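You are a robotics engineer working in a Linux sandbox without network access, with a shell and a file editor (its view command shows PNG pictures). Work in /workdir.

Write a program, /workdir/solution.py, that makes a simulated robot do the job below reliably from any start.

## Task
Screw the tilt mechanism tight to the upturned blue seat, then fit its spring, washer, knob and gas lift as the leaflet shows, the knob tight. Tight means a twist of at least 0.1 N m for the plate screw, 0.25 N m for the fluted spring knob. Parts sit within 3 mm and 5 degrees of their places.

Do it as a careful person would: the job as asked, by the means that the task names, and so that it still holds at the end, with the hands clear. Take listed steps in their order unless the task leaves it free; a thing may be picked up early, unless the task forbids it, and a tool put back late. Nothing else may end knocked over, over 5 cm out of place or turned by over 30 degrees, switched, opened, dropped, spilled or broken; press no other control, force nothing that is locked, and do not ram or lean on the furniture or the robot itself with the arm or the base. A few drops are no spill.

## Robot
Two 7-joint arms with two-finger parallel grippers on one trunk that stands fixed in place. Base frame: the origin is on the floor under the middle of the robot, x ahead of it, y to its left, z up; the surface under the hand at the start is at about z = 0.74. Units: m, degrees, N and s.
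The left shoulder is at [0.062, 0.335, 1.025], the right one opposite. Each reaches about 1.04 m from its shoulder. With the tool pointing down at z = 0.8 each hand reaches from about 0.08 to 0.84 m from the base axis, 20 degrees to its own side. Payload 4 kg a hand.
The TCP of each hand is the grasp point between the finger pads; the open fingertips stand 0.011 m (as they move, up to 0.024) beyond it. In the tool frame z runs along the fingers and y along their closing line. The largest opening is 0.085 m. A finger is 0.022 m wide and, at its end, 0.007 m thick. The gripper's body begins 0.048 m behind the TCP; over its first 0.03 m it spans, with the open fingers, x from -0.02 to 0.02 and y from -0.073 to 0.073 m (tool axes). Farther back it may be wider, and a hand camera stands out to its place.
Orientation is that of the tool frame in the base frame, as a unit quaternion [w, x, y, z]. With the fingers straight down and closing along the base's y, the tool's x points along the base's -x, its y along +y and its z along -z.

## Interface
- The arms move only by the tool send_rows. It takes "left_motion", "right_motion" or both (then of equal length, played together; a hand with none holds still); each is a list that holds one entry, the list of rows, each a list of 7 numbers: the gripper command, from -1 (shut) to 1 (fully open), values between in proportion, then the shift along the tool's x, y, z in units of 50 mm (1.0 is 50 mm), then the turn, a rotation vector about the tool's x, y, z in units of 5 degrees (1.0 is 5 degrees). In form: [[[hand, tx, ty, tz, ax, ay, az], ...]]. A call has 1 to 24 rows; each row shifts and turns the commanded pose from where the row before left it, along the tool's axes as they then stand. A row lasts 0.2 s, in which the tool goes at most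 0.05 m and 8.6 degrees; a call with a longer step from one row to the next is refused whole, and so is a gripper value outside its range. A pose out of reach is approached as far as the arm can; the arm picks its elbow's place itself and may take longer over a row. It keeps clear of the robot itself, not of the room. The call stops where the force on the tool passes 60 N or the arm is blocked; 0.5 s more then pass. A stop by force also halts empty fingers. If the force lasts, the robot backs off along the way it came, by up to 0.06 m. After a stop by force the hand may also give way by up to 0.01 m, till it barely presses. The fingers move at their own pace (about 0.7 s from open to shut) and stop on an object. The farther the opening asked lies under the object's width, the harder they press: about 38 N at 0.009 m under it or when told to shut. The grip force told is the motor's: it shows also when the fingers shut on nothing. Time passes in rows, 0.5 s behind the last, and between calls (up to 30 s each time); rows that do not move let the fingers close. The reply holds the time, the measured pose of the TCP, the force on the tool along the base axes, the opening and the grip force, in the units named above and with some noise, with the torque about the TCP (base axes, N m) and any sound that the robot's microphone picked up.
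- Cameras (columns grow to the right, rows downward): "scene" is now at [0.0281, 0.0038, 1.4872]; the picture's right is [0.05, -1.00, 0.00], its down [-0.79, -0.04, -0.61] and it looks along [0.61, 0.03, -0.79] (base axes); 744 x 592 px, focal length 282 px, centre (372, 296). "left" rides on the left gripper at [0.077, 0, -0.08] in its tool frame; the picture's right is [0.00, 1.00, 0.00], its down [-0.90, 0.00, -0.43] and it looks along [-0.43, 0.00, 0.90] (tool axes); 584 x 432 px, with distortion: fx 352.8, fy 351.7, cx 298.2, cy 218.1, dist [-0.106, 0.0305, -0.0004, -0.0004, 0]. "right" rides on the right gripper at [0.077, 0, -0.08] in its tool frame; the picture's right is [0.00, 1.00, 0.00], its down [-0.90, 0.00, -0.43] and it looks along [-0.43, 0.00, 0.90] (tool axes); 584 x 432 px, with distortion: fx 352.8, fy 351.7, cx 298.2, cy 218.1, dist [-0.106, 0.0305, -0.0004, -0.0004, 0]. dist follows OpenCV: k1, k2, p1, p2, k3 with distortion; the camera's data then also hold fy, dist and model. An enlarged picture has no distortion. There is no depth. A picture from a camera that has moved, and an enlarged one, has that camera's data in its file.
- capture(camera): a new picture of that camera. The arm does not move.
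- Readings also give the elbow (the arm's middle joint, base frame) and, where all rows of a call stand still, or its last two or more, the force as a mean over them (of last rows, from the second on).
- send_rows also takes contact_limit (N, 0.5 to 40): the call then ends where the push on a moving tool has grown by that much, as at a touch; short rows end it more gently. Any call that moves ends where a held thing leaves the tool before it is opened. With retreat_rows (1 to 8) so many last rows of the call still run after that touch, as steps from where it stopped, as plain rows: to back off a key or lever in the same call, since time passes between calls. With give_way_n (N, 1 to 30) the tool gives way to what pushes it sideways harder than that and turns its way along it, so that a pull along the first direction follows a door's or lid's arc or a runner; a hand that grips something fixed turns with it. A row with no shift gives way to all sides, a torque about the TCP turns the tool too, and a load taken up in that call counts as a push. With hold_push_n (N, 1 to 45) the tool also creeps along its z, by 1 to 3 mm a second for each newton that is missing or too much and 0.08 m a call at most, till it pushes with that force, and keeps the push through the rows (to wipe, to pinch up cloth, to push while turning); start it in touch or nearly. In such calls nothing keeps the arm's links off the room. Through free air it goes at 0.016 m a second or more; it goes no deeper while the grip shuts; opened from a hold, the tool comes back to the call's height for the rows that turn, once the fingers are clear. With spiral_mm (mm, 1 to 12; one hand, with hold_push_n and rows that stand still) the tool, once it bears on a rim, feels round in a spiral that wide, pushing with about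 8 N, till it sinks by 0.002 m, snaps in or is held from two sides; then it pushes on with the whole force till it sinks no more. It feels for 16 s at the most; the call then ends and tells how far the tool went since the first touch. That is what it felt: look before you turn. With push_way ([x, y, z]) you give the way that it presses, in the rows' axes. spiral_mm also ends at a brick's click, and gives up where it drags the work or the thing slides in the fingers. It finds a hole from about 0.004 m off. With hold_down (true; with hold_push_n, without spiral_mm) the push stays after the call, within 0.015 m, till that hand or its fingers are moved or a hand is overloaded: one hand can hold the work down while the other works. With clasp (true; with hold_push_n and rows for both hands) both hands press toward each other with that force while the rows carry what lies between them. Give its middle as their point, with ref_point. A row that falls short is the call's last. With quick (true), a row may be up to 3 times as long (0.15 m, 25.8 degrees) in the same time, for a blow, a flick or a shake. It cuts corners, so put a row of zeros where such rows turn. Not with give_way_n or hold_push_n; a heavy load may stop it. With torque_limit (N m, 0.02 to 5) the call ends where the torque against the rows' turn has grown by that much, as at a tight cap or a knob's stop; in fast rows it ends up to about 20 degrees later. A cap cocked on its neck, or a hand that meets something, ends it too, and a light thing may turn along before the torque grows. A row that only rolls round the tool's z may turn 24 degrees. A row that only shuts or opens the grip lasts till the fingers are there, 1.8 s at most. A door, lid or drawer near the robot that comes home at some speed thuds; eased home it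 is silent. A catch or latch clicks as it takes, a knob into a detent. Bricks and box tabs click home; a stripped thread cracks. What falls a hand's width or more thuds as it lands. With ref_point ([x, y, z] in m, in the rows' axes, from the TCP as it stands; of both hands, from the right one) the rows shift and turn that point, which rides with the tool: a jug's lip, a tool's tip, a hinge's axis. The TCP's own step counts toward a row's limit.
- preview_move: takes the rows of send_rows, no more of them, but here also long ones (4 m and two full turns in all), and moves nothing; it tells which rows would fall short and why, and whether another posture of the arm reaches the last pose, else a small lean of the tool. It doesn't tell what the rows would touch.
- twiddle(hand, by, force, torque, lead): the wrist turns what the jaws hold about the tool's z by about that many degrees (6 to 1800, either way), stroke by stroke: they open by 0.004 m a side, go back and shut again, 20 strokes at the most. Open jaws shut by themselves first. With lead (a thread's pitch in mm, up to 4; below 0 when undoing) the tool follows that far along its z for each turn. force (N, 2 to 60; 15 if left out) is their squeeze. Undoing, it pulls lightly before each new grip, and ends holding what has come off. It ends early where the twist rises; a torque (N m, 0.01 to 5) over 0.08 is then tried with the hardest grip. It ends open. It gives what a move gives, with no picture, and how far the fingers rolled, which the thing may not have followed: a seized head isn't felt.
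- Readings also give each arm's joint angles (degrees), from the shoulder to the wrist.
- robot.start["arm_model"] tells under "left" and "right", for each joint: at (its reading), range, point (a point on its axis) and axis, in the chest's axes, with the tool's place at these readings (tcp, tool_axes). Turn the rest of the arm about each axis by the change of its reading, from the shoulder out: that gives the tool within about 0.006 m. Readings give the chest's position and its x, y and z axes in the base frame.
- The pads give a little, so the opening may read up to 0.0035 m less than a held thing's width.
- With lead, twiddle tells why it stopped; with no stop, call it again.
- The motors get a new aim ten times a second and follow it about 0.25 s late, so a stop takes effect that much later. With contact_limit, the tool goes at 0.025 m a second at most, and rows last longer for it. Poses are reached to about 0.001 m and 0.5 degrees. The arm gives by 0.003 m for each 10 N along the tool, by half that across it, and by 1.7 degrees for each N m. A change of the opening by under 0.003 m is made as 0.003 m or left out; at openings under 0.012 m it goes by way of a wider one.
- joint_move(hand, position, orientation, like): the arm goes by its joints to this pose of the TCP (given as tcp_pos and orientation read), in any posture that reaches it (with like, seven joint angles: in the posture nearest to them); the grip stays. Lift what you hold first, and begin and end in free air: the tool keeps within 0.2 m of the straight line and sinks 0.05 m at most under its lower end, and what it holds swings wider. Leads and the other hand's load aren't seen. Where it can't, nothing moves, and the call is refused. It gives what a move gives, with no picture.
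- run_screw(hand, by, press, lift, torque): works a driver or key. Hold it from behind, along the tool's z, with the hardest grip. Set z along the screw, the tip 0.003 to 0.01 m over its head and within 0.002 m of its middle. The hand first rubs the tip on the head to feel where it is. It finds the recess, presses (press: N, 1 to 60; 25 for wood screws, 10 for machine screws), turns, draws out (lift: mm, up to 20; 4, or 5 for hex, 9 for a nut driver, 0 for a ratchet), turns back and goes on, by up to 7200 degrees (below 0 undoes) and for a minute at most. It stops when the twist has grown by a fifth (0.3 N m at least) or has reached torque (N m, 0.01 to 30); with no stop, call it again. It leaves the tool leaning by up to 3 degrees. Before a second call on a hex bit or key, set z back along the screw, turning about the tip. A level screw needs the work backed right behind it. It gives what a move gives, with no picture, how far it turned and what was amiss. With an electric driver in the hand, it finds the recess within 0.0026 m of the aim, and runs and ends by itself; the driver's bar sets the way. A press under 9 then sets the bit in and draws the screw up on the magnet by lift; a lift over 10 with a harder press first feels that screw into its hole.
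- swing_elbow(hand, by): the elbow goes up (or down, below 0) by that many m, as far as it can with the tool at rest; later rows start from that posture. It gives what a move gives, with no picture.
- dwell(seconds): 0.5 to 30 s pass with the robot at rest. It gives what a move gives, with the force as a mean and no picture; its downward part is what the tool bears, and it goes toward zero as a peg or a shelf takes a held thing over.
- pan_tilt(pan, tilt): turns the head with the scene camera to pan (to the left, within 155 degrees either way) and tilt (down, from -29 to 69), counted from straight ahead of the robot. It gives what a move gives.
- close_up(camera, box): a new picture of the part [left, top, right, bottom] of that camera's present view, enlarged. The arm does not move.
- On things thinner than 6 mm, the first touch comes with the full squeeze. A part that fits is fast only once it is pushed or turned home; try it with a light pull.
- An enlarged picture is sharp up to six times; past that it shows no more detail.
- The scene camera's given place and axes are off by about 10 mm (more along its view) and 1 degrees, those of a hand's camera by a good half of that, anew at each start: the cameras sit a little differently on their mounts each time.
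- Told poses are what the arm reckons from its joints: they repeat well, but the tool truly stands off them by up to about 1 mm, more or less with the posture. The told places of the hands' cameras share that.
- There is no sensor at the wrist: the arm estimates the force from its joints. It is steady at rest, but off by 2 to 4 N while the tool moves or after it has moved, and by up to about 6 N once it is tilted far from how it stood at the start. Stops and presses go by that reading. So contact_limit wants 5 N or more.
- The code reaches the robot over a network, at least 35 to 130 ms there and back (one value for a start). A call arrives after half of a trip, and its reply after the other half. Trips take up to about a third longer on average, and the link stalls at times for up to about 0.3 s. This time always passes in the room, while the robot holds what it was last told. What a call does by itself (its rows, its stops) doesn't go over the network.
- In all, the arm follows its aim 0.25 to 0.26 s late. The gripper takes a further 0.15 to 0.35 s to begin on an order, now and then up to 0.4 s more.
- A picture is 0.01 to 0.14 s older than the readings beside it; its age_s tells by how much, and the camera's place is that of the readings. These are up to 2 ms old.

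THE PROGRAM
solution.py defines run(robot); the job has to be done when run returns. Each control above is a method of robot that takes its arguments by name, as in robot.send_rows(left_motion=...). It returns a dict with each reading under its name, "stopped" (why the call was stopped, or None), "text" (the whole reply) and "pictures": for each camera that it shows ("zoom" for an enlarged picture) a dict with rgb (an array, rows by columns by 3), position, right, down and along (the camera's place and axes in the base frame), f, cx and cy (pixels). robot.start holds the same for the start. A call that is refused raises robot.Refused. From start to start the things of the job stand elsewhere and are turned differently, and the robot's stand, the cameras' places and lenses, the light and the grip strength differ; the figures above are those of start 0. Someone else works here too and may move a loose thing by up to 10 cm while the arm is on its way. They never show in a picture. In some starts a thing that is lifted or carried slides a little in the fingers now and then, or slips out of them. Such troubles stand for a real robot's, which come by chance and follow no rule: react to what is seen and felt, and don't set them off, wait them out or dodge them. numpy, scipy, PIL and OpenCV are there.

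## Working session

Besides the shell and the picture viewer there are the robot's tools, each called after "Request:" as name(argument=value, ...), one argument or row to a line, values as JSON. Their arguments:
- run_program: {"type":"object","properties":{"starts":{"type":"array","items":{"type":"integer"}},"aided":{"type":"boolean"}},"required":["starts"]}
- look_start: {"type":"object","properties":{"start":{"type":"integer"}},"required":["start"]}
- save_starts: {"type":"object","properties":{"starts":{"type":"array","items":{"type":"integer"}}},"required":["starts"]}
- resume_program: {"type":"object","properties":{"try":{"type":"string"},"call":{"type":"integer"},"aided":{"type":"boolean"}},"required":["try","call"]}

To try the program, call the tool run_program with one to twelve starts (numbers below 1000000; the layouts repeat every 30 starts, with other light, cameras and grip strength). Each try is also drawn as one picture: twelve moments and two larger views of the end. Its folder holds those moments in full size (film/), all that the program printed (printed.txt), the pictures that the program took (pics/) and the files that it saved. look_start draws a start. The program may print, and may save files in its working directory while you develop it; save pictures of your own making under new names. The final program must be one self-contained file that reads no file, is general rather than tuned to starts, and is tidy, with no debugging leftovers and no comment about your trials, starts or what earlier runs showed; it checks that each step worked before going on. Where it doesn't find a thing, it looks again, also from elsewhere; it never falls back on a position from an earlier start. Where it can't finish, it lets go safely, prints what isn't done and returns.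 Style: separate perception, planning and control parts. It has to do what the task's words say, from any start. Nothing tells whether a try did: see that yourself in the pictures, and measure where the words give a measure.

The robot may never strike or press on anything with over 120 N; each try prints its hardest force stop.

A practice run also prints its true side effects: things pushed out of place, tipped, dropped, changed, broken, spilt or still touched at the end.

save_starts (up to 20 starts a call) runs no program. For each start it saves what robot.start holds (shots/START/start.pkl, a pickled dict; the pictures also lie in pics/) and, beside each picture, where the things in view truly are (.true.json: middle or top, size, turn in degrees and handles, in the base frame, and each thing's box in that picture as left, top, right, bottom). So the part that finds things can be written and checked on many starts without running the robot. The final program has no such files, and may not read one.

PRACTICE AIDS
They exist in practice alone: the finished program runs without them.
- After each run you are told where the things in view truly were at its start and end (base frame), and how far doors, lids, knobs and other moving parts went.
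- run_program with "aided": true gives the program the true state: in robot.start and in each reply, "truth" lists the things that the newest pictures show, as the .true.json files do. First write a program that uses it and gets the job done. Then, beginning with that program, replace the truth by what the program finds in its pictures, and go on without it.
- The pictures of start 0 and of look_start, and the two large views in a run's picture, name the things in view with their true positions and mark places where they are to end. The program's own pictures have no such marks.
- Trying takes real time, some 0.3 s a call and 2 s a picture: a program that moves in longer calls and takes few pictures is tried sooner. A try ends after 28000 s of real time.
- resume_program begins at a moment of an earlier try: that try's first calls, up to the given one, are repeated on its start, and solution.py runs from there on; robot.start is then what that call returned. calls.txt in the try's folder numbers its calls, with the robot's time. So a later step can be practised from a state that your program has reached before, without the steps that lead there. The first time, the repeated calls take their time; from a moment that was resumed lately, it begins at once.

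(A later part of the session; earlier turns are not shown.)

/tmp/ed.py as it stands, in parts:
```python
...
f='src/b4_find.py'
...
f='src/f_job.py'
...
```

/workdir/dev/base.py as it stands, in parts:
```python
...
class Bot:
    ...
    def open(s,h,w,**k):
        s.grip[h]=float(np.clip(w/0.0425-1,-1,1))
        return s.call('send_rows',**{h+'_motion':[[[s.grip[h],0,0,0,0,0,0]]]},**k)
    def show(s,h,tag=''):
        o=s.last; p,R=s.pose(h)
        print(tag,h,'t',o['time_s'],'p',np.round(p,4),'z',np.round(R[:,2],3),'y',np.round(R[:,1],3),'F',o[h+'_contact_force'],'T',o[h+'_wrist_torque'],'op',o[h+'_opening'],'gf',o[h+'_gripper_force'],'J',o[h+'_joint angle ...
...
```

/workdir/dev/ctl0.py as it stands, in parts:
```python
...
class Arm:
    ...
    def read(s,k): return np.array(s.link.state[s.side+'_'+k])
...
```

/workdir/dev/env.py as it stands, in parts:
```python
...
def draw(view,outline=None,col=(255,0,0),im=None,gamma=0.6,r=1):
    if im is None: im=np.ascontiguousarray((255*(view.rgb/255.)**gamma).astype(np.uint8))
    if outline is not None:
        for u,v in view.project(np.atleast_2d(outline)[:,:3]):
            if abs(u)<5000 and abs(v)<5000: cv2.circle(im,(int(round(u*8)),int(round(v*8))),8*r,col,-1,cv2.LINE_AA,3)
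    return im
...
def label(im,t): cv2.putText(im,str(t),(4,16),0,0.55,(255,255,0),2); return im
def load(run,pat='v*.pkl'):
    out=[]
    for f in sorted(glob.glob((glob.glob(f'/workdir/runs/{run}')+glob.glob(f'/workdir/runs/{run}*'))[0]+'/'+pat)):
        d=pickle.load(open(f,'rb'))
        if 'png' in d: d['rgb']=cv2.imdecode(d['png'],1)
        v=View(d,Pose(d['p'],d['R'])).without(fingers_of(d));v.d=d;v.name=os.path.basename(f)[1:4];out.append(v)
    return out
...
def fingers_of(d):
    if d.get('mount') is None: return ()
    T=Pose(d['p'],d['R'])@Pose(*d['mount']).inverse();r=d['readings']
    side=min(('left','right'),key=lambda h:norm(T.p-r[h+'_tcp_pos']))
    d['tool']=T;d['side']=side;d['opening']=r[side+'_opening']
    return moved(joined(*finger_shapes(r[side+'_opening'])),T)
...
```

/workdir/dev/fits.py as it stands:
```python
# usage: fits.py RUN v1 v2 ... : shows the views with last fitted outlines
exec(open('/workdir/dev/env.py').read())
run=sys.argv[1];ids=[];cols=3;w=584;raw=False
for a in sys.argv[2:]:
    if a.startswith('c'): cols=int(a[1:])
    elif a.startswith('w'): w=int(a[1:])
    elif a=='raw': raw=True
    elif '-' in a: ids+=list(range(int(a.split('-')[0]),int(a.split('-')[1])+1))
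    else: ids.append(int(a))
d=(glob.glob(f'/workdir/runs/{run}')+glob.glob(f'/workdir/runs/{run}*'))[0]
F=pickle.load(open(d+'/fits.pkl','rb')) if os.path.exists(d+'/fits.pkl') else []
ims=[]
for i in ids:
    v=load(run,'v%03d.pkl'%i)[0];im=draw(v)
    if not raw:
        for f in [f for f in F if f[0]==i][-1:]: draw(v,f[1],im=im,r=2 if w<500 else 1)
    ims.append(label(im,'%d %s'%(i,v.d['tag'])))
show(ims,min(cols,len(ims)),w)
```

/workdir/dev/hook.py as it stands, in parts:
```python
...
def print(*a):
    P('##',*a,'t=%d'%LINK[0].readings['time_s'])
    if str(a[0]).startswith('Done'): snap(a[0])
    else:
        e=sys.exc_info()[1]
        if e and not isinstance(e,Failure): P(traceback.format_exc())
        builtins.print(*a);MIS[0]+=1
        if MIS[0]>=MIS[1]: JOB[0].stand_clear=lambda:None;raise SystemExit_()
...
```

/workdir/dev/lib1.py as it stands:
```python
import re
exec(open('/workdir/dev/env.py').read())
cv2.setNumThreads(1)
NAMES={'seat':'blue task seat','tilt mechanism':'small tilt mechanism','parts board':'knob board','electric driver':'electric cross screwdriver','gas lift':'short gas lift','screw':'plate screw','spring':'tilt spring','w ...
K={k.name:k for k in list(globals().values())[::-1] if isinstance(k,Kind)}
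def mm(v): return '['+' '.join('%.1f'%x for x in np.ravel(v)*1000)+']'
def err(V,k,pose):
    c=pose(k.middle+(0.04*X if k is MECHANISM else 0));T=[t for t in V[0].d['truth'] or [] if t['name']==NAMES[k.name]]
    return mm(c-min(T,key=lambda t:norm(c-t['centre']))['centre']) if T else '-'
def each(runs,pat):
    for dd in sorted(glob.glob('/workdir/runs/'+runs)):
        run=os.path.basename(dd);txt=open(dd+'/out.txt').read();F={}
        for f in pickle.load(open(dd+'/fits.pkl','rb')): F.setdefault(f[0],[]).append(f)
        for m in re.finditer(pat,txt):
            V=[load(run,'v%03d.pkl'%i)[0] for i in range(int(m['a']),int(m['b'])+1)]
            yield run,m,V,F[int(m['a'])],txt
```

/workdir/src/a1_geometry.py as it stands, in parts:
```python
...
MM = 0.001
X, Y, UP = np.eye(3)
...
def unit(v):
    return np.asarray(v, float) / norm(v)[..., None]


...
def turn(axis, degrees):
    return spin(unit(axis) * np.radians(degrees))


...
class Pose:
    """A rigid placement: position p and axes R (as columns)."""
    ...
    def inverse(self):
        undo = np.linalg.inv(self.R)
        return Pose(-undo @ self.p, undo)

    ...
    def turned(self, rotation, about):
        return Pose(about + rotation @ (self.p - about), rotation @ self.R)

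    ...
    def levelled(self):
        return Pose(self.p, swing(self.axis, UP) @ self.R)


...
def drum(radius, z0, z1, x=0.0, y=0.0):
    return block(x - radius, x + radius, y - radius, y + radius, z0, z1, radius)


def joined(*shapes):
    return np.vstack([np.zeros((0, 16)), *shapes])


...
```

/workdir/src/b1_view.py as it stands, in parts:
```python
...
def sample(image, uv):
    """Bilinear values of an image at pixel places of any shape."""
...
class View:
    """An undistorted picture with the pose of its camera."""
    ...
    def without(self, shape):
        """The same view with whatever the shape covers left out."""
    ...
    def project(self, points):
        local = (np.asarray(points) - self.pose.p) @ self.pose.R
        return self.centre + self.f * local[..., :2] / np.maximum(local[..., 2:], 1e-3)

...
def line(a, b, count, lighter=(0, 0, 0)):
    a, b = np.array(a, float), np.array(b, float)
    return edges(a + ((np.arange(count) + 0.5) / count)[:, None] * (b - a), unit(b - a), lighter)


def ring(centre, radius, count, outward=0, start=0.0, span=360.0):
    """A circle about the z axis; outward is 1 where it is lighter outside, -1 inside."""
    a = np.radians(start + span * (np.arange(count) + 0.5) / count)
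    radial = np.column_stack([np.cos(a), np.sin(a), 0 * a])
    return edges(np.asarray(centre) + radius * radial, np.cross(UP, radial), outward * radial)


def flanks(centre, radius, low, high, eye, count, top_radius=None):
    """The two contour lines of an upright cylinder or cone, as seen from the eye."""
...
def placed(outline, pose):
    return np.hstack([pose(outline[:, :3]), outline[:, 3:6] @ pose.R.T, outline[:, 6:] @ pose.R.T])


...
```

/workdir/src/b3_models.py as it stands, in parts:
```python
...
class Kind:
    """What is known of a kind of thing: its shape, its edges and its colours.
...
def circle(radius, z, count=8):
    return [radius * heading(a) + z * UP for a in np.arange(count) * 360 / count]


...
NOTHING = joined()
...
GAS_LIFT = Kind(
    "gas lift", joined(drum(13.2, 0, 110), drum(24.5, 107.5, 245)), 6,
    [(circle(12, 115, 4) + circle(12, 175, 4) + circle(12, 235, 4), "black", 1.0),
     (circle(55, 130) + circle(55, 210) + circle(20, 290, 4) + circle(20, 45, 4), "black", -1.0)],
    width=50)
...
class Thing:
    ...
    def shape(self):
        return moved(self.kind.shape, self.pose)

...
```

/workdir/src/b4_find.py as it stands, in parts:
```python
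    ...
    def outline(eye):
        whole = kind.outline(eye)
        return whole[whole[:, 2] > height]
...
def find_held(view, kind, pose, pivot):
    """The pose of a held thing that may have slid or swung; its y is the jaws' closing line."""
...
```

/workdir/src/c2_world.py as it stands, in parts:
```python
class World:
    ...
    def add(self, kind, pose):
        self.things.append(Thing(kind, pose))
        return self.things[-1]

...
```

```bash
cd /workdir && f=runs/047_start27/out.txt; grep -n "##" $f | cut -c1-140; awk '/Done: fitting the washer/{p=1} p' $f | grep -v refused | cut -c1-180 | head -50
```

```text
9:62 ## Done: finding the parts. t=80
16:100 ## Mishap: the left arm fell short by 2 mm. t=125
35:238 ## Done: putting the mechanism on the seat. t=305
67:452 ## Done: finding the small parts. t=529
92:549 ## Mishap: the screw was missed. t=652
115:658 ## Mishap: the screw is not where it was. t=816
187:871 ## Done: screwing the mechanism tight. t=1081
198:920 ## Done: fitting the spring. t=1160
209:963 ## Done: fitting the washer. t=1229
215:982 ## Mishap: the right arm was stopped: stopped in row 5 (right hand): the held thing left the tool; the commanded pose is now the mea
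228:1061 ## Mishap: the knob is not where it was. t=1344
372:2044 ## Mishap: no knob was found. t=2358
445:2617 ## Mishap: no knob was found. t=2931
538:3296 ## Mishap: no knob was found. t=3641
539:3296 ## Gave up: no knob was found. Not done: fitting the knob; tightening the knob; fitting the gas lift. t=3641
963 ## Done: fitting the washer. t=1229
963 plan right knob [631.6 -362.2 769.9] final cost 0.3 15 15 w [54.0]
967   joint_move right [ 14  16  25  79 -22  85 -94]
971  near pick v197-197 [0.6 0.6 0.5] q 0.56
978  took knob op [52.1] off [-0.3 -0.0 0.7] F [-0.1  1.4  2.2]
982    send_rows stopped in row 5 (right hand): the held thing left the tool; the commanded pose is now the measured one []
982 ## Mishap: the right arm was stopped: stopped in row 5 (right hand): the held thing left the tool; the commanded pose is now the measured one. t=1261
994  flat v198-199 [0.2 0.1 0.0] -0.00 q 0.78
1007 round knob v200-202 [642.0 -367.9 787.3] from [-10.1 5.2 -11.8] q 0.23 err [-47.0 42.1 13.3] tilt 72/130
1007 round knob v200-202 [648.0 -361.1 776.9] from [-6.0 -6.8 10.4] q 0.28 err [-41.0 48.9 2.9] tilt 71/130
1021 round knob v207-209 [696.3 -410.6 767.6] from [-7.5 8.9 -5.4] q 0.40 err [7.3 -0.6 -6.4] tilt 70/130
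1021 round knob v207-209 [696.7 -411.3 765.3] from [-0.3 0.6 2.3] q 0.40 err [7.7 -1.3 -8.7] tilt 71/130
1032   joint_move right [-39  24 -58  76  22  80  -8]
1040 round knob v214-216 [403.2 -281.6 756.2] from [7.7 8.9 6.0] q 0.32 err [-285.8 128.4 -17.8] tilt 73/130
1040 round knob v214-216 [398.8 -274.9 751.7] from [4.4 -6.7 4.5] q 0.35 err [-290.2 135.1 -22.3] tilt 112/130
1054 round knob v221-223 [645.3 -118.8 808.5] from [-4.4 -4.9 11.3] q 0.42 err [-43.7 291.2 34.5] tilt 94/130
1054 round knob v221-223 [647.6 -112.1 812.2] from [-2.3 -6.7 -3.7] q 0.46 err [-41.4 297.9 38.2] tilt 72/130
1054 plan right knob [647.6 -112.1 812.2] final cost 2.1 37 -35 w [54.0]
1061  near pick v224-224 [2.6 2.4 0.0] q 0.38
1061 ## Mishap: the knob is not where it was. t=1344
1072  flat v225-226 [-0.1 0.0 0.0] -0.02 q 0.79
1085 round knob v227-229 [647.9 -112.1 821.3] from [-0.3 -0.0 3.4] q 0.43 err [-41.1 297.9 47.3] tilt 76/130
1099 round knob v234-236 [654.2 -48.2 846.2] from [8.4 -7.0 -1.0] q 0.31 err [-34.8 361.8 72.2] tilt 53/130
1099 round knob v234-236 [650.0 -40.8 843.8] from [4.1 -7.3 2.4] q 0.34 err [-39.0 369.2 69.8] tilt 72/130
1108 round knob v237-239 [597.4 -109.8 808.1] from [5.2 0.6 11.8] q 0.36 err [-91.6 300.2 34.1] tilt 90/130
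1108 round knob v237-239 [598.1 -114.1 819.2] from [-0.7 4.3 -11.1] q 0.24 err [-90.9 295.9 45.2] tilt 180/130
1117 round knob v240-242 [699.4 -114.1 819.6] from [-9.8 4.9 0.3] q 0.24 err [10.4 295.9 45.6] tilt 180/130
1117 round knob v240-242 [704.2 -116.0 819.3] from [-4.8 1.9 0.3] q 0.22 err [15.2 294.0 45.3] tilt 180/130
1132 round knob v247-249 [409.0 -58.8 774.6] from [8.6 -8.4 -12.5] q 0.34 err [-280.0 351.2 0.6] tilt 89/130
1132 round knob v247-249 [399.2 -58.1 772.2] from [9.8 -0.6 2.4] q 0.37 err [-289.8 351.9 -1.8] tilt 79/130
1141 round knob v250-252 [415.6 -82.7 767.7] from [5.0 -8.5 -5.5] q 0.30 err [-273.4 327.3 -6.3] tilt 93/130
1141 round knob v250-252 [409.7 -82.9 773.2] from [6.0 0.2 -5.5] q 0.33 err [-279.3 327.1 -0.8] tilt 90/130
1177 round knob v269-271 [412.5 -189.5 766.8] from [5.1 0.3 -4.7] q 0.36 err [-276.5 220.5 -7.2] tilt 97/130
1185 round knob v272-274 [413.3 -163.2 771.5] from [10.3 -8.0 -9.3] q 0.37 err [-275.7 246.8 -2.5] tilt 97/130
1185 round knob v272-274 [404.9 -166.0 772.5] from [8.4 2.9 -1.0] q 0.35 err [-284.1 244.0 -1.5] tilt 76/130
1193 round knob v275-277 [413.5 -206.7 765.9] from [7.1 -6.5 -3.8] q 0.35 err [-275.5 203.3 -8.1] tilt 86/130
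1193 round knob v275-277 [420.9 -203.2 774.7] from [-7.4 -3.4 -8.8] q 0.35 err [-268.1 206.8 0.7] tilt 109/130
1209 round knob v282-284 [596.6 35.1 812.1] from [-8.0 4.8 7.8] q 0.31 err [-92.4 445.1 38.1] tilt 73/130
1209 round knob v282-284 [604.8 35.2 814.0] from [-8.2 -0.2 -1.9] q 0.39 err [-84.2 445.2 40.0] tilt 75/130
1217 round knob v285-287 [416.8 23.8 776.0] from [6.8 -7.9 -13.8] q 0.28 err [-272.2 433.8 2.0] tilt 94/130
1217 round knob v285-287 [411.4 30.4 787.3] from [5.3 -6.7 -11.3] q 0.32 err [-277.6 440.4 13.3] tilt 91/130
1230   joint_move right [  49   25   71   78  -25   88 -160]
1238 round knob v292-294 [759.3 -322.4 841.1] from [-10.7 -7.7 -9.0] q 0.20 err [70.3 87.6 67.1] tilt 16/130
1238 round knob v292-294 [766.8 -320.9 857.9] from [-7.5 -1.5 -16.8] q 0.32 err [77.8 89.1 83.9] tilt 24/130
1248 round knob v295-297 [762.8 -346.7 836.2] from [6.8 10.5 -4.1] q 0.24 err [73.8 63.3 62.2] tilt 75/130
1248 round knob v295-297 [767.5 -356.6 845.3] from [-4.7 9.9 -9.0] q 0.27 err [78.5 53.4 71.3] tilt 73/130
1264 round knob v302-304 [694.1 8.5 854.7] from [3.5 -4.6 -3.5] q 0.42 err [5.1 418.5 80.7] tilt 94/130
1267   joint_move right [  6  17  -7  88  30  42 -45]
1275 round knob v305-307 [850.6 -148.8 751.4] from [6.0 7.7 10.8] q 0.32 err [161.6 261.2 -22.6] tilt 109/130
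1275 round knob v305-307 [842.3 -142.6 735.5] from [8.3 -6.2 15.9] q 0.34 err [153.3 267.4 -38.5] tilt 76/130
```

```bash
cd /workdir && python3 dev/fits.py 047_start27 207-209 221 214 302 c3 w500; cp pics/s.png pics/s1.png; python3 dev/fits.py 047_start50 171 172 175 178 173 188 c3 w584
```

```text
(no output)
```

View /workdir/pics/s1.png

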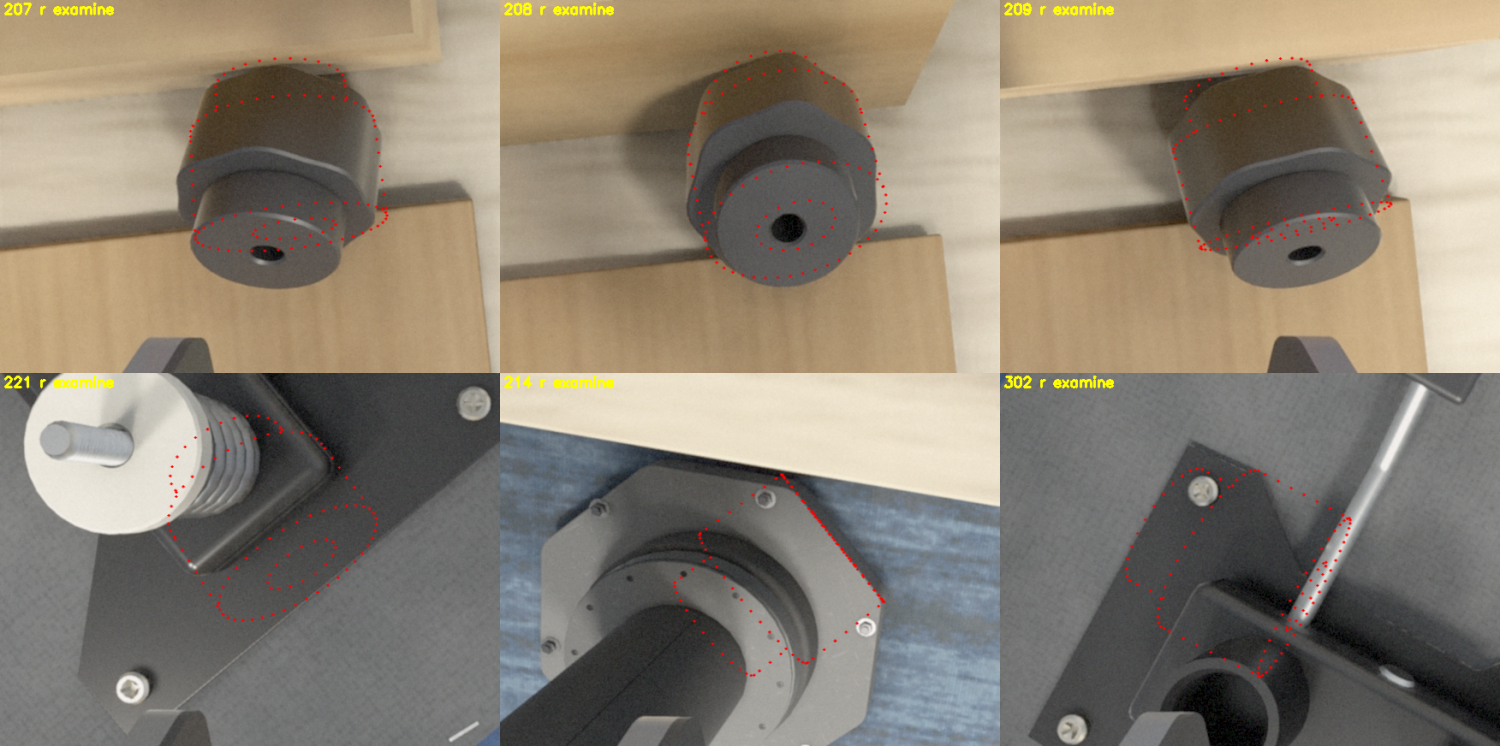

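View /workdir/pics/s.png

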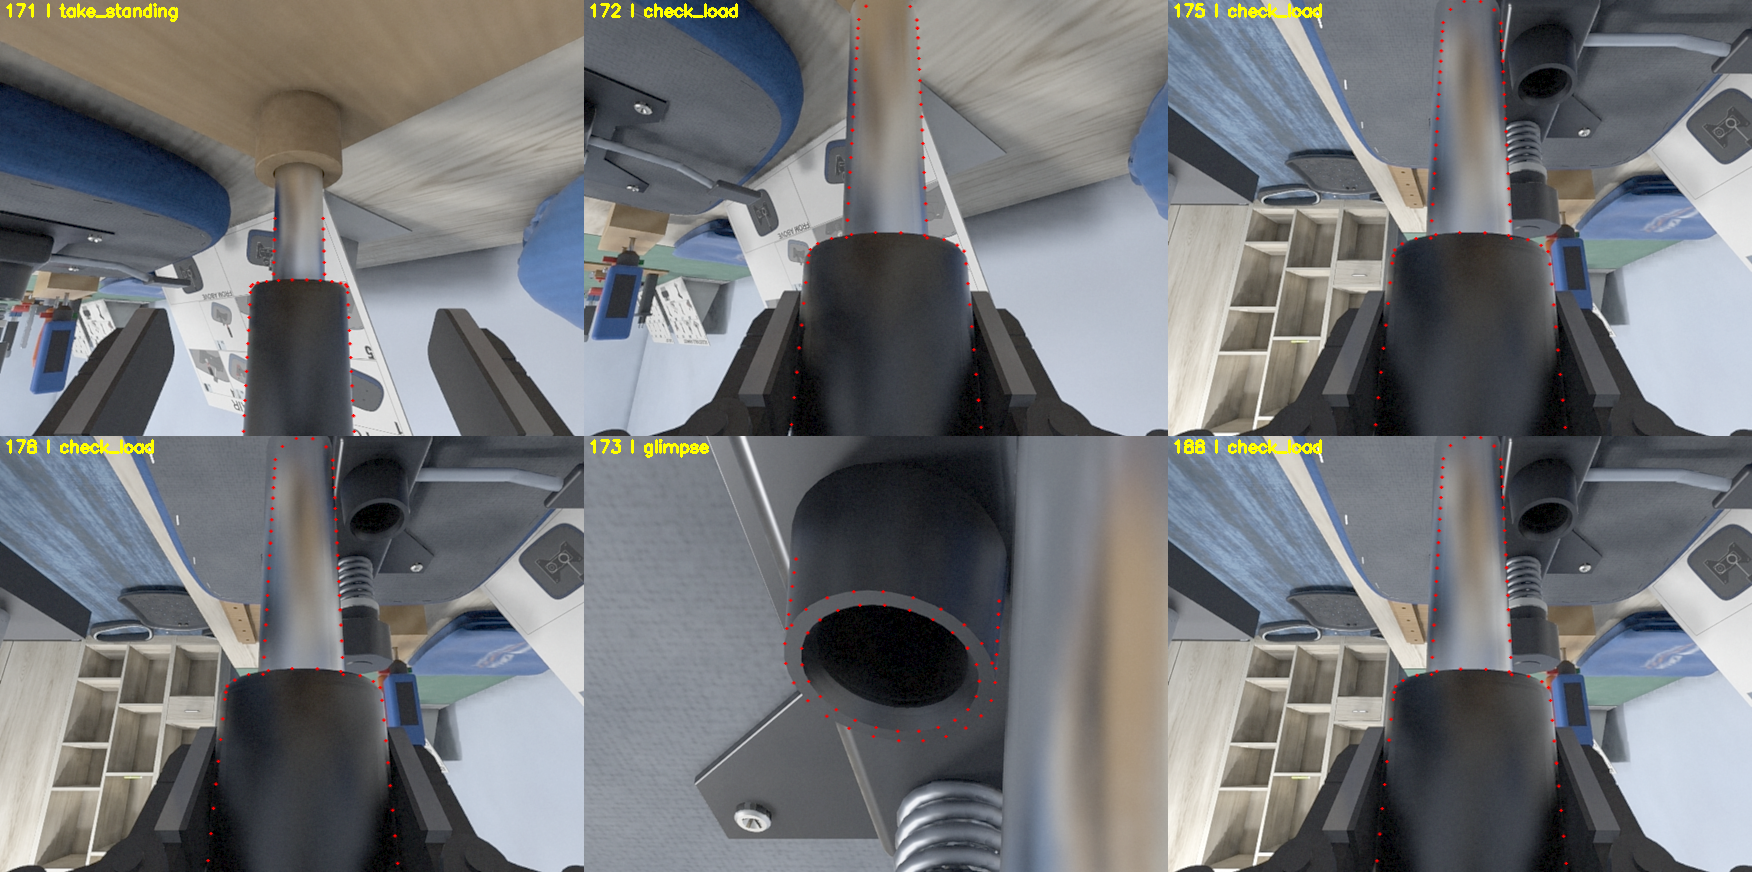

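```bash
cd /workdir && grep -h -E "held gas lift|insert" runs/04[47]*/out.txt | grep -A1 "held gas" | grep -v "^--" | cut -c1-150 | awk 'NR<=56'; cat > /tmp/t4.py <<'E'
exec(open('/workdir/dev/lib1.py').read())
ims=[];seen=set()
for run,m,V,F,txt in each('047*',r'held gas lift v(?P<a>\d+)-(?P<b>\d+) '):
    if run in seen: continue
    seen.add(run);v=V[0];T=[t for t in v.d['truth'] if t['name']=='short gas lift'][0]
    g=Pose(*F[0][2]);g=Pose(np.array(T['centre'])-GAS_LIFT.middle,g.levelled().R)
    im=draw(v,placed(GAS_LIFT.outline(g.inverse()(v.eye)),g));h,w=im.shape[:2]
    ims.append(label(cv2.resize(im[:int(h*.66),int(w*.33):int(w*.69)],None,fx=2,fy=2),run[4:]+' %s'%T['tilt']))
show(ims[:8],4,420)
print(v.rgb.shape,v.f)
E
python3 /tmp/t4.py
```

```text
1189  held gas lift v158-158 foot [0.7 -1.2 -3.2] turn 0.7 q 0.72 err [1.2 -0.8 -2.1] tilt 1/1
1198   insert True taps 2  -7.2 -30.7 foot-mouth [0.5 -0.4 -30.7]
1130  held gas lift v158-158 foot [2.6 -1.0 -2.4] turn 1.3 q 0.67 err [0.9 0.2 -2.9] tilt 1/0
1141   insert True taps 2  -7.5 -29.9 foot-mouth [-0.1 -0.2 -29.9]
1077  held gas lift v208-208 foot [0.6 -1.7 -0.1] turn 0.8 q 0.66 err [-0.4 0.2 -0.1] tilt 1/0
1086   insert True taps 2  -7.8 -27.7 foot-mouth [0.5 0.0 -27.7]
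1369  held gas lift v177-177 foot [-1.0 2.1 3.2] turn 1.2 q 0.18 err [12.4 -57.7 95.8] tilt 1/31
1419  held gas lift v186-186 foot [-1.0 0.9 -0.1] turn 0.6 q 0.21 err [8.3 -62.4 101.7] tilt 1/31
1429   insert True taps 1  -8.8 foot-mouth [0.5 0.4 -33.7]
5519  held gas lift v1669-1669 foot [-0.3 1.1 -0.1] turn 0.5 q 0.65 err [0.0 0.7 0.2] tilt 1/1
5527   insert False taps 1  -0.9 foot-mouth [-0.0 0.4 12.1]
5536  held gas lift v1672-1672 foot [0.0 0.3 0.0] turn 0.2 q 0.64 err [0.4 -0.2 -0.2] tilt 1/1
5561   insert True taps 5  -1.4 -1.0 -1.5 -8.3 -29.0 foot-mouth [-0.9 0.5 -29.0]
996  held gas lift v160-160 foot [1.1 -1.0 -1.2] turn 0.7 q 0.71 err [-0.5 0.7 -1.8] tilt 1/0
1007   insert True taps 2  -6.9 -29.3 foot-mouth [-0.4 0.2 -29.3]
1312  held gas lift v159-159 foot [-0.7 -1.1 -0.4] turn 0.6 q 0.62 err [-0.4 0.0 -0.9] tilt 1/1
1321   insert True taps 1  -7.7 foot-mouth [0.1 0.5 -29.7]
1076  held gas lift v141-141 foot [3.4 0.2 -1.6] turn 1.7 q 0.75 err [0.9 -0.3 -1.4] tilt 2/0
1086   insert True taps 2  -7.5 -29.0 foot-mouth [1.3 -0.0 -29.0]
1209  held gas lift v174-174 foot [1.2 -1.9 -0.1] turn 1.0 q 0.67 err [-0.5 0.2 -0.3] tilt 1/0
1218   insert True taps 2  -8.5 -27.5 foot-mouth [0.4 -0.4 -27.5]
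977  held gas lift v158-158 foot [-2.7 0.4 -0.0] turn 1.1 q 0.67 err [1.5 -0.4 -1.2] tilt 1/1
987   insert True taps 2  -8.6 -29.3 foot-mouth [0.5 -0.1 -29.3]
1156  held gas lift v166-166 foot [-1.8 0.9 -0.1] turn 0.8 q 0.61 err [0.3 -0.2 0.3] tilt 1/0
1163  held gas lift v169-169 foot [3.0 -5.0 -2.7] turn 2.5 q 0.66 err [0.7 -0.3 -1.4] tilt 2/0
1173   insert True taps 1  -8.6 foot-mouth [0.5 -0.9 -29.5]
996  held gas lift v148-148 foot [-4.9 5.2 -2.4] turn 3.0 q 0.64 err [-0.6 -0.8 -2.9] tilt 3/1
1004  held gas lift v151-151 foot [2.7 -8.1 0.9] turn 3.7 q 0.67 err [0.3 -0.6 -1.6] tilt 1/0
1013   insert True taps 2  -8.6 -29.0 foot-mouth [-0.3 0.6 -29.0]
1134  held gas lift v161-161 foot [-1.6 1.1 -0.3] turn 0.8 q 0.68 err [0.1 0.6 -0.6] tilt 1/0
1145  held gas lift v164-164 foot [4.7 -0.0 0.2] turn 2.1 q 0.73 err [0.4 -0.9 -0.9] tilt 1/0
1156   insert True taps 2  -7.3 -28.7 foot-mouth [-0.7 -0.3 -28.7]
1280  held gas lift v175-175 foot [-2.2 1.5 -1.7] turn 0.9 q 0.69 err [0.7 -0.9 -2.4] tilt 1/0
1291  held gas lift v178-178 foot [0.6 -0.3 -0.2] turn 0.4 q 0.75 err [0.5 -0.3 -2.5] tilt 1/1
1301   insert False taps 1  -2.4 foot-mouth [-0.2 -0.4 12.5]
1310  held gas lift v181-181 foot [4.2 -0.1 0.4] turn 1.8 q 0.73 err [0.7 0.3 -2.1] tilt 1/1
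1319   insert True taps 2  -7.7 -30.1 foot-mouth [-0.1 -0.4 -30.1]
1041  held gas lift v159-159 foot [1.5 -1.5 -1.1] turn 0.9 q 0.66 err [0.9 -1.3 -0.8] tilt 1/1
1051  held gas lift v162-162 foot [-0.1 -1.3 0.0] turn 0.5 q 0.78 err [1.2 -1.1 -1.2] tilt 1/1
1062   insert True taps 2  -8.5 -29.6 foot-mouth [0.7 0.3 -29.6]
1404  held gas lift v187-187 foot [-2.3 2.2 0.0] turn 1.3 q 0.58 err [-0.7 0.3 6.7] tilt 1/0
1412  held gas lift v190-190 foot [1.2 -5.7 -6.0] turn 2.6 q 0.57 err [-0.3 -0.5 0.1] tilt 1/1
1419   insert True taps 2  -7.5 -28.5 foot-mouth [-0.2 -0.0 -28.5]
2392  held gas lift v283-283 foot [-0.7 1.1 0.0] turn 0.5 q 0.41 err [1.6 -0.5 41.7] tilt 1/0
2426  held gas lift v289-289 foot [-0.5 1.6 0.0] turn 0.7 q 0.62 err [0.4 1.1 0.5] tilt 1/0
2434  held gas lift v292-292 foot [-0.5 0.2 0.0] turn 0.3 q 0.68 err [0.2 0.6 0.1] tilt 1/0
2443   insert False taps 1  0.0 foot-mouth [-0.1 -0.5 11.4]
2452  held gas lift v295-295 foot [0.1 0.1 -0.0] turn 0.0 q 0.66 err [0.8 1.3 0.0] tilt 1/0
2473   insert True taps 5  0.1 -0.1 -0.4 -7.6 -27.9 foot-mouth [-1.0 0.8 -27.9]
1407  held gas lift v172-172 foot [6.3 -4.3 -0.8] turn 3.2 q 0.64 err [0.6 -0.2 -1.3] tilt 3/0
1415  held gas lift v175-175 foot [0.5 -1.4 0.2] turn 0.6 q 0.60 err [0.4 -1.0 -0.6] tilt 4/0
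1423   insert False taps 1  -1.2 foot-mouth [-0.5 -1.1 11.7]
1432  held gas lift v178-178 foot [-0.2 -0.4 0.0] turn 0.2 q 0.58 err [0.5 -1.6 -1.2] tilt 4/0
1466   insert False taps 7  -1.6 -1.4 -1.4 -1.3 -1.1 -1.3 -1.6 foot-mouth [1.2 -1.4 12.2]
1489  held gas lift v183-183 foot [0.1 0.0 0.0] turn 0.0 q 0.58 err [0.3 -2.2 -1.0] tilt 4/0
1520   insert False taps 7  -1.6 -1.4 -1.5 -1.3 -1.5 -1.3 -1.4 foot-mouth [0.3 -1.3 11.2]
(436, 584, 3) 322.6
```

View /workdir/pics/s.png

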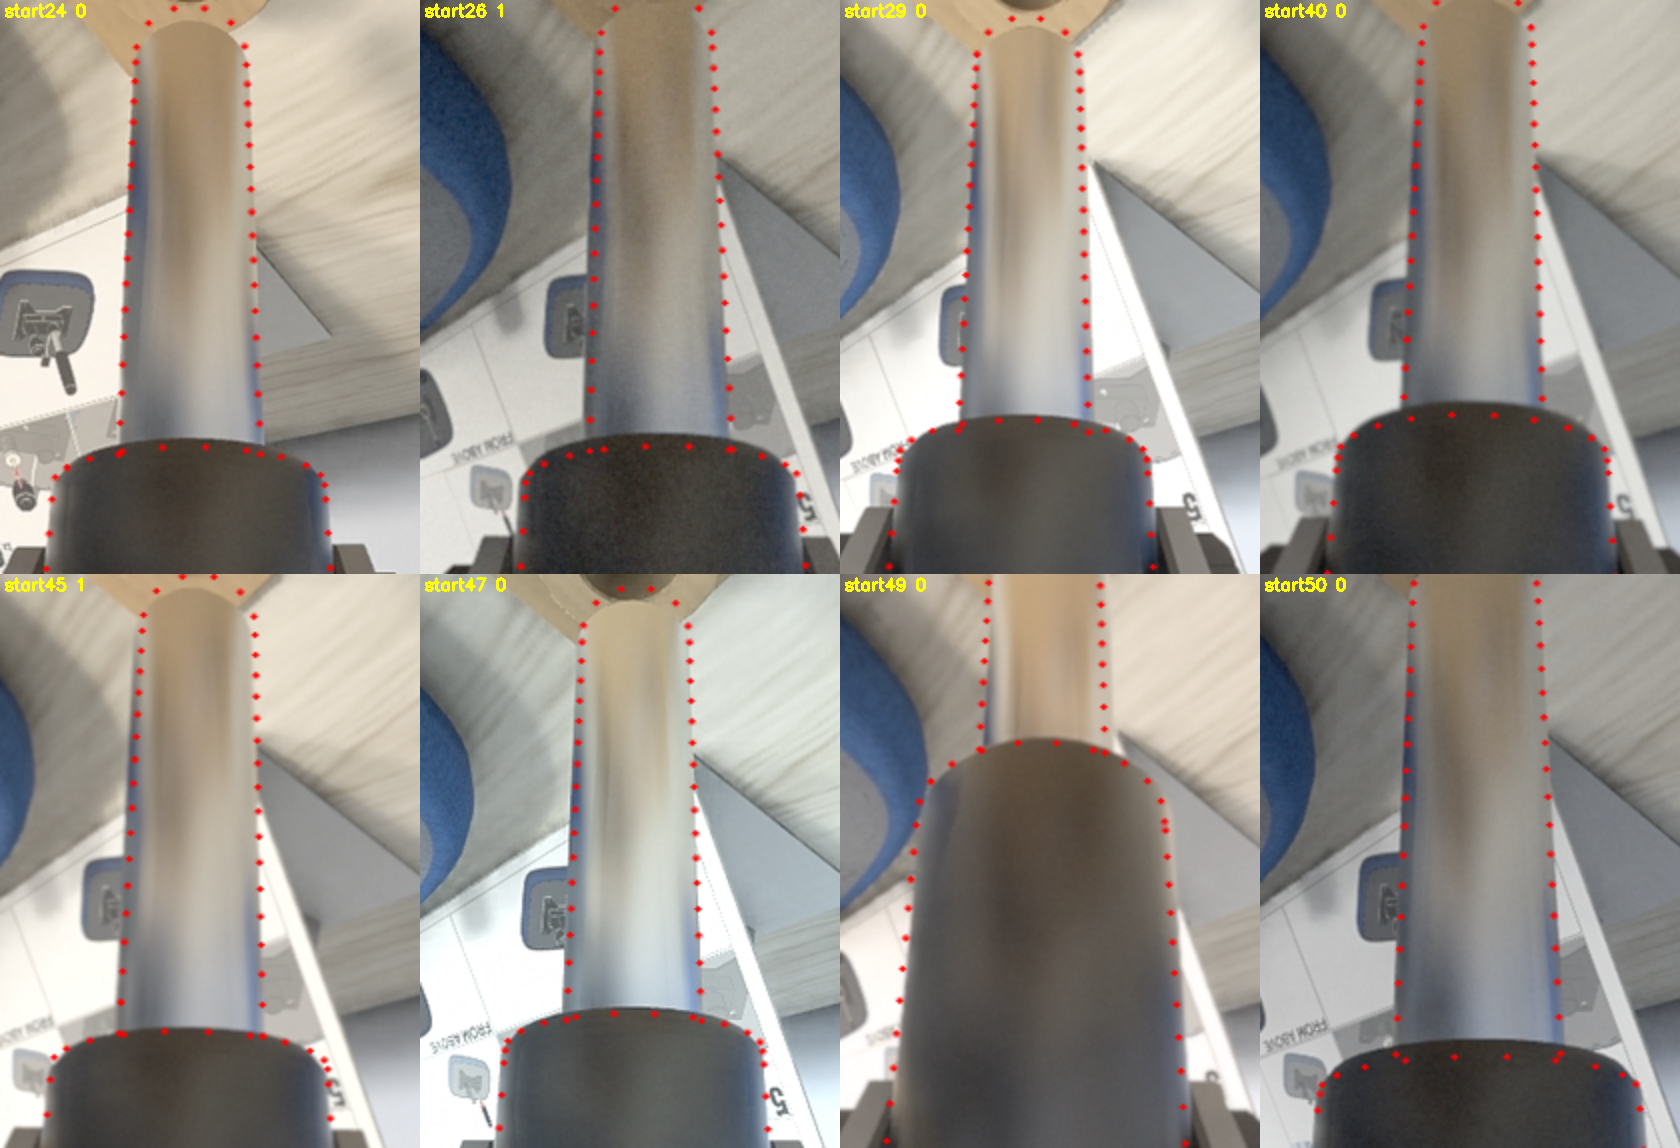

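```bash
cd /workdir && cat > /tmp/t5.py <<'E'
exec(open('/workdir/dev/lib1.py').read())
F=pickle.load(open('runs/046_start12/fits.pkl','rb'))
ims=[]
for i in (124,125,126):
    v=load('046_start12','v%03d.pkl'%i)[0];p=Pose(*[f for f in F if f[0]==i][-1][3])
    side=unit(np.cross(p.axis,v.eye-p(0.1*UP)))
    zs,ys=np.arange(-10,255,0.2)*MM,np.arange(-32,32,0.2)*MM
    pts=p.p+zs[None,:,None]*p.axis+ys[:,None,None]*side
    im=np.ascontiguousarray((255*(sample(v.rgb,v.project(pts))/255)**0.6).astype(np.uint8))
    for z in range(0,250,10): cv2.line(im,((z+10)*5,0),((z+10)*5,12),(255,0,0),1);cv2.putText(im,str(z),((z+10)*5-12,26),0,0.4,(255,0,0),1)
    for y in (-25,-14,14,25):
        for z in range(0,250,10): cv2.circle(im,((z+10)*5,(y+32)*5),1,(255,0,0),-1)
    ims.append(im)
show(ims,1,1325)
E
python3 /tmp/t5.py
```

```text
(no output)
```

View /workdir/pics/s.png

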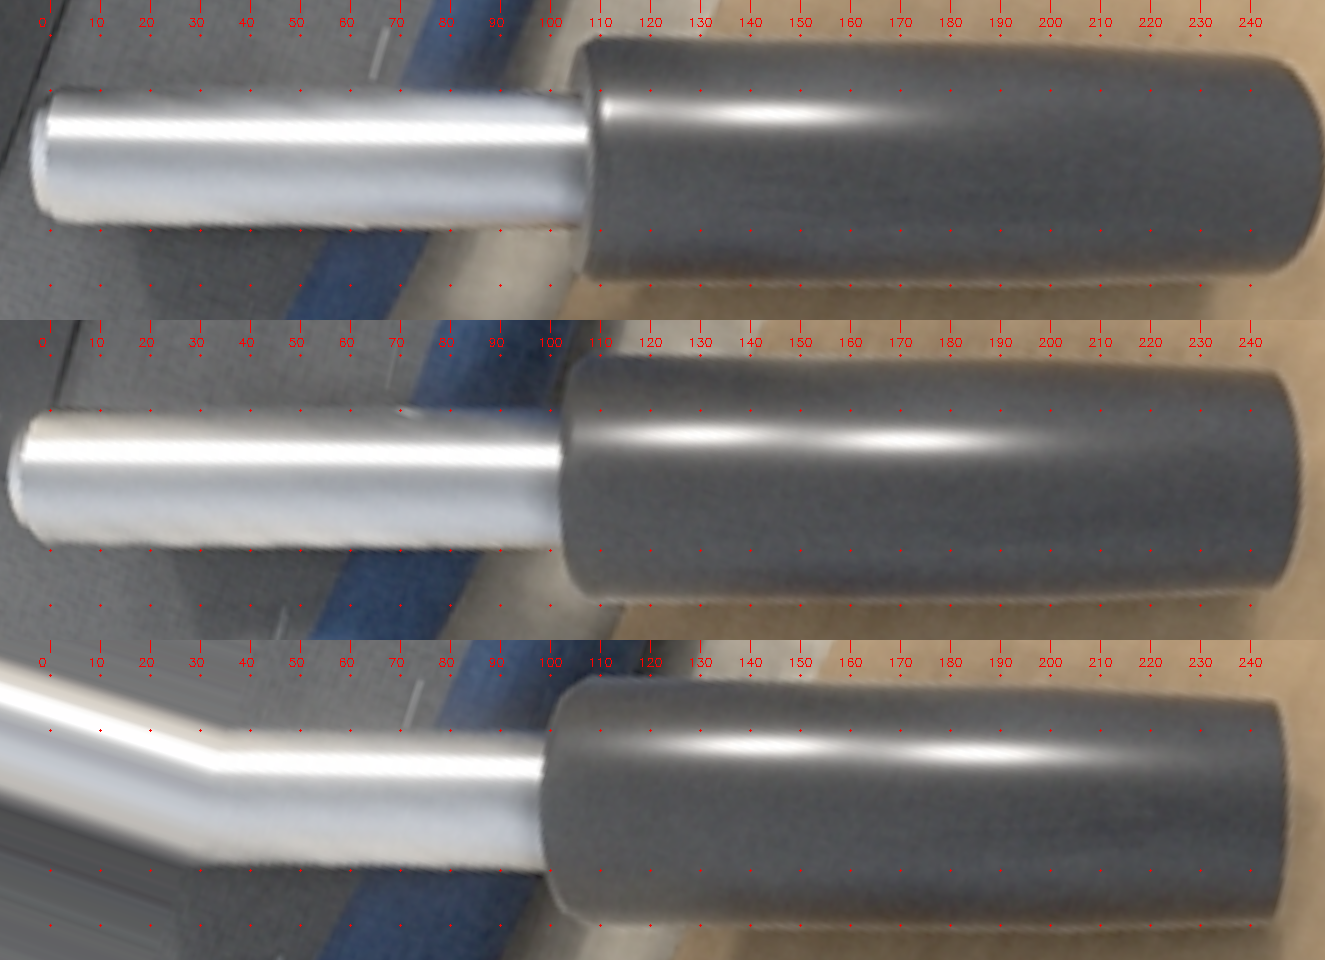

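```bash
cd /workdir && sed -n '/^def edges/,/^def solid_edges/p' src/b1_view.py; grep -n "def hidden" -A22 src/a1_geometry.py; sed -n '/^def fit_outline/,$p' src/b1_view.py; cat > /tmp/t6.py <<'E'
exec(open('/workdir/dev/lib1.py').read())
S=[]
for run,m,V,F,txt in list(each('04[467]*',r'held gas lift v(?P<a>\d+)-(?P<b>\d+) ')):
    v=V[0];T=[t for t in v.d['truth'] if t['name']=='short gas lift'][0]
    if T['tilt']>0 or (run.endswith('50') and int(m['a'])>178): continue
    g=Pose(*F[0][2]);t=Pose(np.array(T['centre'])-GAS_LIFT.middle,g.levelled().R)
    S.append((run,v,g,t))
pickle.dump([(r,v.d,(g.p,g.R),(t.p,t.R)) for r,v,g,t in S],open('/tmp/lift.pkl','wb'))
for r,v,g,t in S: print(r,v.name,mm(t.R.T@(g.p-t.p)),'%.1f'%g.tilt)
E
python3 /tmp/t6.py
```

```text
def edges(points, tangents, lighter=(0, 0, 0)):
    return np.hstack(np.broadcast_arrays(points, tangents, np.asarray(lighter, float)))


def line(a, b, count, lighter=(0, 0, 0)):
    a, b = np.array(a, float), np.array(b, float)
    return edges(a + ((np.arange(count) + 0.5) / count)[:, None] * (b - a), unit(b - a), lighter)


def ring(centre, radius, count, outward=0, start=0.0, span=360.0):
    """A circle about the z axis; outward is 1 where it is lighter outside, -1 inside."""
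    a = np.radians(start + span * (np.arange(count) + 0.5) / count)
    radial = np.column_stack([np.cos(a), np.sin(a), 0 * a])
    return edges(np.asarray(centre) + radius * radial, np.cross(UP, radial), outward * radial)


def flanks(centre, radius, low, high, eye, count, top_radius=None):
    """The two contour lines of an upright cylinder or cone, as seen from the eye."""
    top_radius = radius if top_radius is None else top_radius
    offset = (eye - centre) * [1, 1, 0]
    at_eye = radius + (top_radius - radius) * (eye[2] - low) / (high - low)
    half = np.degrees(np.arccos(np.clip(at_eye / max(norm(offset), 1e-6), -1, 1)))
    sides = [heading(bearing(offset) + s * half) for s in (1, -1)]
    return np.vstack([line(level(centre + radius * side, low),
                           level(centre + top_radius * side, high), count) for side in sides])


def solid_edges(solid, eye, spacing):
203:def hidden(shape, points, eye):
204-    """Whether the shape stands between the eye and each point."""
205-    steps = np.r_[np.geomspace(0.004, 0.12, 10), np.linspace(0.14, 0.95, 24)][:, None, None]
206-    return distance(shape, points + steps * (eye - points)).min(0) < -0.15 * MM
207-
208-
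209-def height_at(shape, points):
210-    """The top of the highest level solid over or under each point."""
211-    top = np.zeros(np.shape(points)[:-1])
212-    for row in shape:
213-        over = distance(row[None], points * [1, 1, 0] + row[2] * UP) <= 0
214-        top = np.maximum(top, over * (row[2] + row[14]))
215-    return top
216-
217-
218-def grid(centre, half_x, half_y, pitch):
219-    """Places in a level rectangle, by rows and columns."""
220-    xs, ys = (np.arange(-round(h / pitch), round(h / pitch) + 1) * pitch for h in (half_x, half_y))
221-    return centre + xs[:, None, None] * X + ys[None, :, None] * Y
222-
def fit_outline(views, model, x, spread, reaches, full=0.25):
    """Moves the parameters x until model(x, view) lies on the pictures' edges.

    spread is how far each parameter may plausibly be off, reaches the search widths in metres.
    Returns the parameters and the share of the samples in view that ended on an edge.
    """
    guess, x, spread = np.array(x, float), np.array(x, float), np.array(spread, float)
    for reach in reaches:
        found = []
        for view in views:
            outline = model(x, view)
            width = max(view.pixels(reach, view.middle_of(outline[:, :3])), 2.0)
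            found.append((view, width, *nearest_edges(view, outline, width, full)))

        def misses(x):
            return [((view.project(model(x, view)[:, :3]) - uv) * normal).sum(1) / (0.25 * width)
                    for view, width, uv, normal, _ in found]

        weights = np.concatenate([item[4] for item in found])
        for _ in range(3):
            miss = np.concatenate(misses(x))
            slope = np.column_stack([(np.concatenate(misses(x + 1e-3 * step)) - miss) / 1e-3
                                     for step in np.diag(spread)])
            w = weights / (1 + miss ** 2)
            x = x - spread * np.linalg.solve(slope.T * w @ slope + np.eye(len(x)),
                                             slope.T @ (w * miss) + (x - guess) / spread)
    seen = np.concatenate([view.shows(model(x, view)[:, :3]) for view in views])
    hit = (np.abs(np.concatenate(misses(x))) < 1.5) & (weights > 0.2)
    return x, float((hit & seen).sum() / max(seen.sum(), 0.4 * len(seen)))

044_start16 158 [0.6 0.5 -0.4] 0.1
044_start2 208 [-0.8 -0.8 -0.0] 0.3
044_start28 160 [-0.5 1.0 -0.6] 0.1
044_start35 141 [1.2 -0.7 0.3] 0.2
044_start44 174 [-1.4 -0.4 -0.3] 0.5
046_start4 043 [-0.7 0.4 0.1] 0.1
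046_start7 053 [-0.2 -0.4 -0.1] 0.3
047_start24 166 [0.3 -0.0 0.4] 0.2
047_start24 169 [-1.9 0.2 1.3] 1.0
047_start26 151 [-6.6 0.6 -2.6] 3.1
047_start29 161 [-0.4 0.8 -0.3] 0.2
047_start29 164 [-1.7 -1.6 -1.0] 0.9
047_start40 175 [1.2 -0.3 -0.6] 0.3
047_start47 187 [-0.3 -0.6 6.7] 0.2
047_start49 283 [1.6 0.3 41.7] 0.2
047_start49 289 [-0.3 0.5 0.5] 0.2
047_start49 292 [-2.3 0.8 0.1] 0.9
047_start49 295 [-3.0 0.8 0.0] 0.9
047_start50 172 [0.3 0.5 -0.3] 0.3
047_start50 175 [7.7 1.3 -0.5] 3.3
047_start50 178 [9.8 2.1 -0.9] 4.0
047_start52 137 [0.2 0.2 -0.1] 0.3
047_start52 140 [-3.3 1.5 -2.2] 1.2
```

```bash
cd /workdir && cat > /tmp/t7.py <<'E'
exec(open('/workdir/dev/lib1.py').read())
S=[]
for r,d,g,t in pickle.load(open('/tmp/lift.pkl','rb')):
    v=View(d,Pose(d['p'],d['R'])).without(fingers_of(d));S.append((r,v,Pose(*g),Pose(*t)))
def mk(rr=14,rf=13.1,zs=105.5,rs=25,re=24.3,zf=1.2,rz=12.3,L=30,foot=1):
    def det(eye):
        O=np.zeros(3)
        return np.vstack([flanks(O,rf*MM,0.002,L*MM,eye,5,rr*MM),flanks(O,rr*MM,L*MM,0.105,eye,13),flanks(O,rs*MM,0.108,0.19,eye,14),
           flanks(O,rs*MM,0.19,0.244,eye,9,0.0228),ring(zs*MM*UP,re*MM,26),ring(0.2445*UP,0.0225,24),ring(zf*MM*UP,rz*MM,14*foot)])
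    return Kind('gas lift',joined(drum(min(rz,rf)-.1,zf,30),drum(rr-.3,30,110),drum(min(re,rs)-.1,zs,200),drum(22.4,200,244.5)),6,(),det,NOTHING,width=50)
def score(k,tag,sw=(0,)):
    E=[];Q=[]
    for r,v,g,t in S:
        pv=t.inverse()(g(0.131*UP))*[0,0,1]
        for a in sw:
            p,q=find_held(v,k,t.turned(turn(t.R[:,1],a),t(pv)),pv);E.append(t.R.T@(p.p-t.p)*1000);Q.append(q)
    E=np.array(E);print(tag,'mean',E.mean(0).round(1),'std',E.std(0).round(1),'max',np.abs(E).max(0).round(1),'q %.2f'%np.mean(Q),flush=True)
if __name__=='__main__':
    score(GAS_LIFT,'old');score(mk(),'new')
    for kw in [dict(rr=13.7),dict(rr=14.3),dict(rf=12.6),dict(rf=13.6),dict(zs=104.8),dict(zs=106.2),dict(rs=24.6,re=24),dict(zf=0,rz=11.5),dict(zf=2.2,rz=12.8),dict(foot=0)]: score(mk(**kw),kw)
E
time python3 /tmp/t7.py
```

```text
old mean [ 0.1  0.2 -0.8] std [2.6 0.8 0.9] max [5.3 1.9 2.7] q 0.65
new mean [0.7 0.3 0.2] std [1.7 0.9 0.4] max [7.3 2.1 1.3] q 0.68
{'rr': 13.7} mean [-0.3  0.2  0.2] std [0.9 0.9 0.3] max [2.2 1.9 0.7] q 0.69
{'rr': 14.3} mean [1.7 0.3 0.3] std [2.8 0.8 0.5] max [8.8 2.1 1.3] q 0.64
{'rf': 12.6} mean [1.2 0.3 0.3] std [2.5 0.9 0.5] max [7.1 2.1 1.5] q 0.68
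{'rf': 13.6} mean [1.  0.3 0.2] std [1.8 0.8 0.3] max [7.6 2.1 1.3] q 0.68
{'zs': 104.8} mean [1.6 0.3 0.9] std [3.2 1.  0.9] max [8.4 2.2 2.8] q 0.66
{'zs': 106.2} mean [ 0.8  0.2 -0.2] std [0.9 0.9 0.2] max [2.2 2.1 0.6] q 0.68
{'rs': 24.6, 're': 24} mean [0.5 0.2 0.1] std [0.9 0.8 0.3] max [2.5 2.  0.7] q 0.69
{'zf': 0, 'rz': 11.5} mean [0.7 0.3 0.2] std [1.7 0.9 0.4] max [7.3 2.1 1.3] q 0.67
{'zf': 2.2, 'rz': 12.8} mean [0.6 0.3 0.2] std [1.7 0.9 0.4] max [7.  2.1 1.3] q 0.68
{'foot': 0} mean [2.9 0.3 0.5] std [3.  1.  0.5] max [8.8 2.2 1.6] q 0.71
real	0m15.764s
user	0m15.686s
sys	0m0.263s
```

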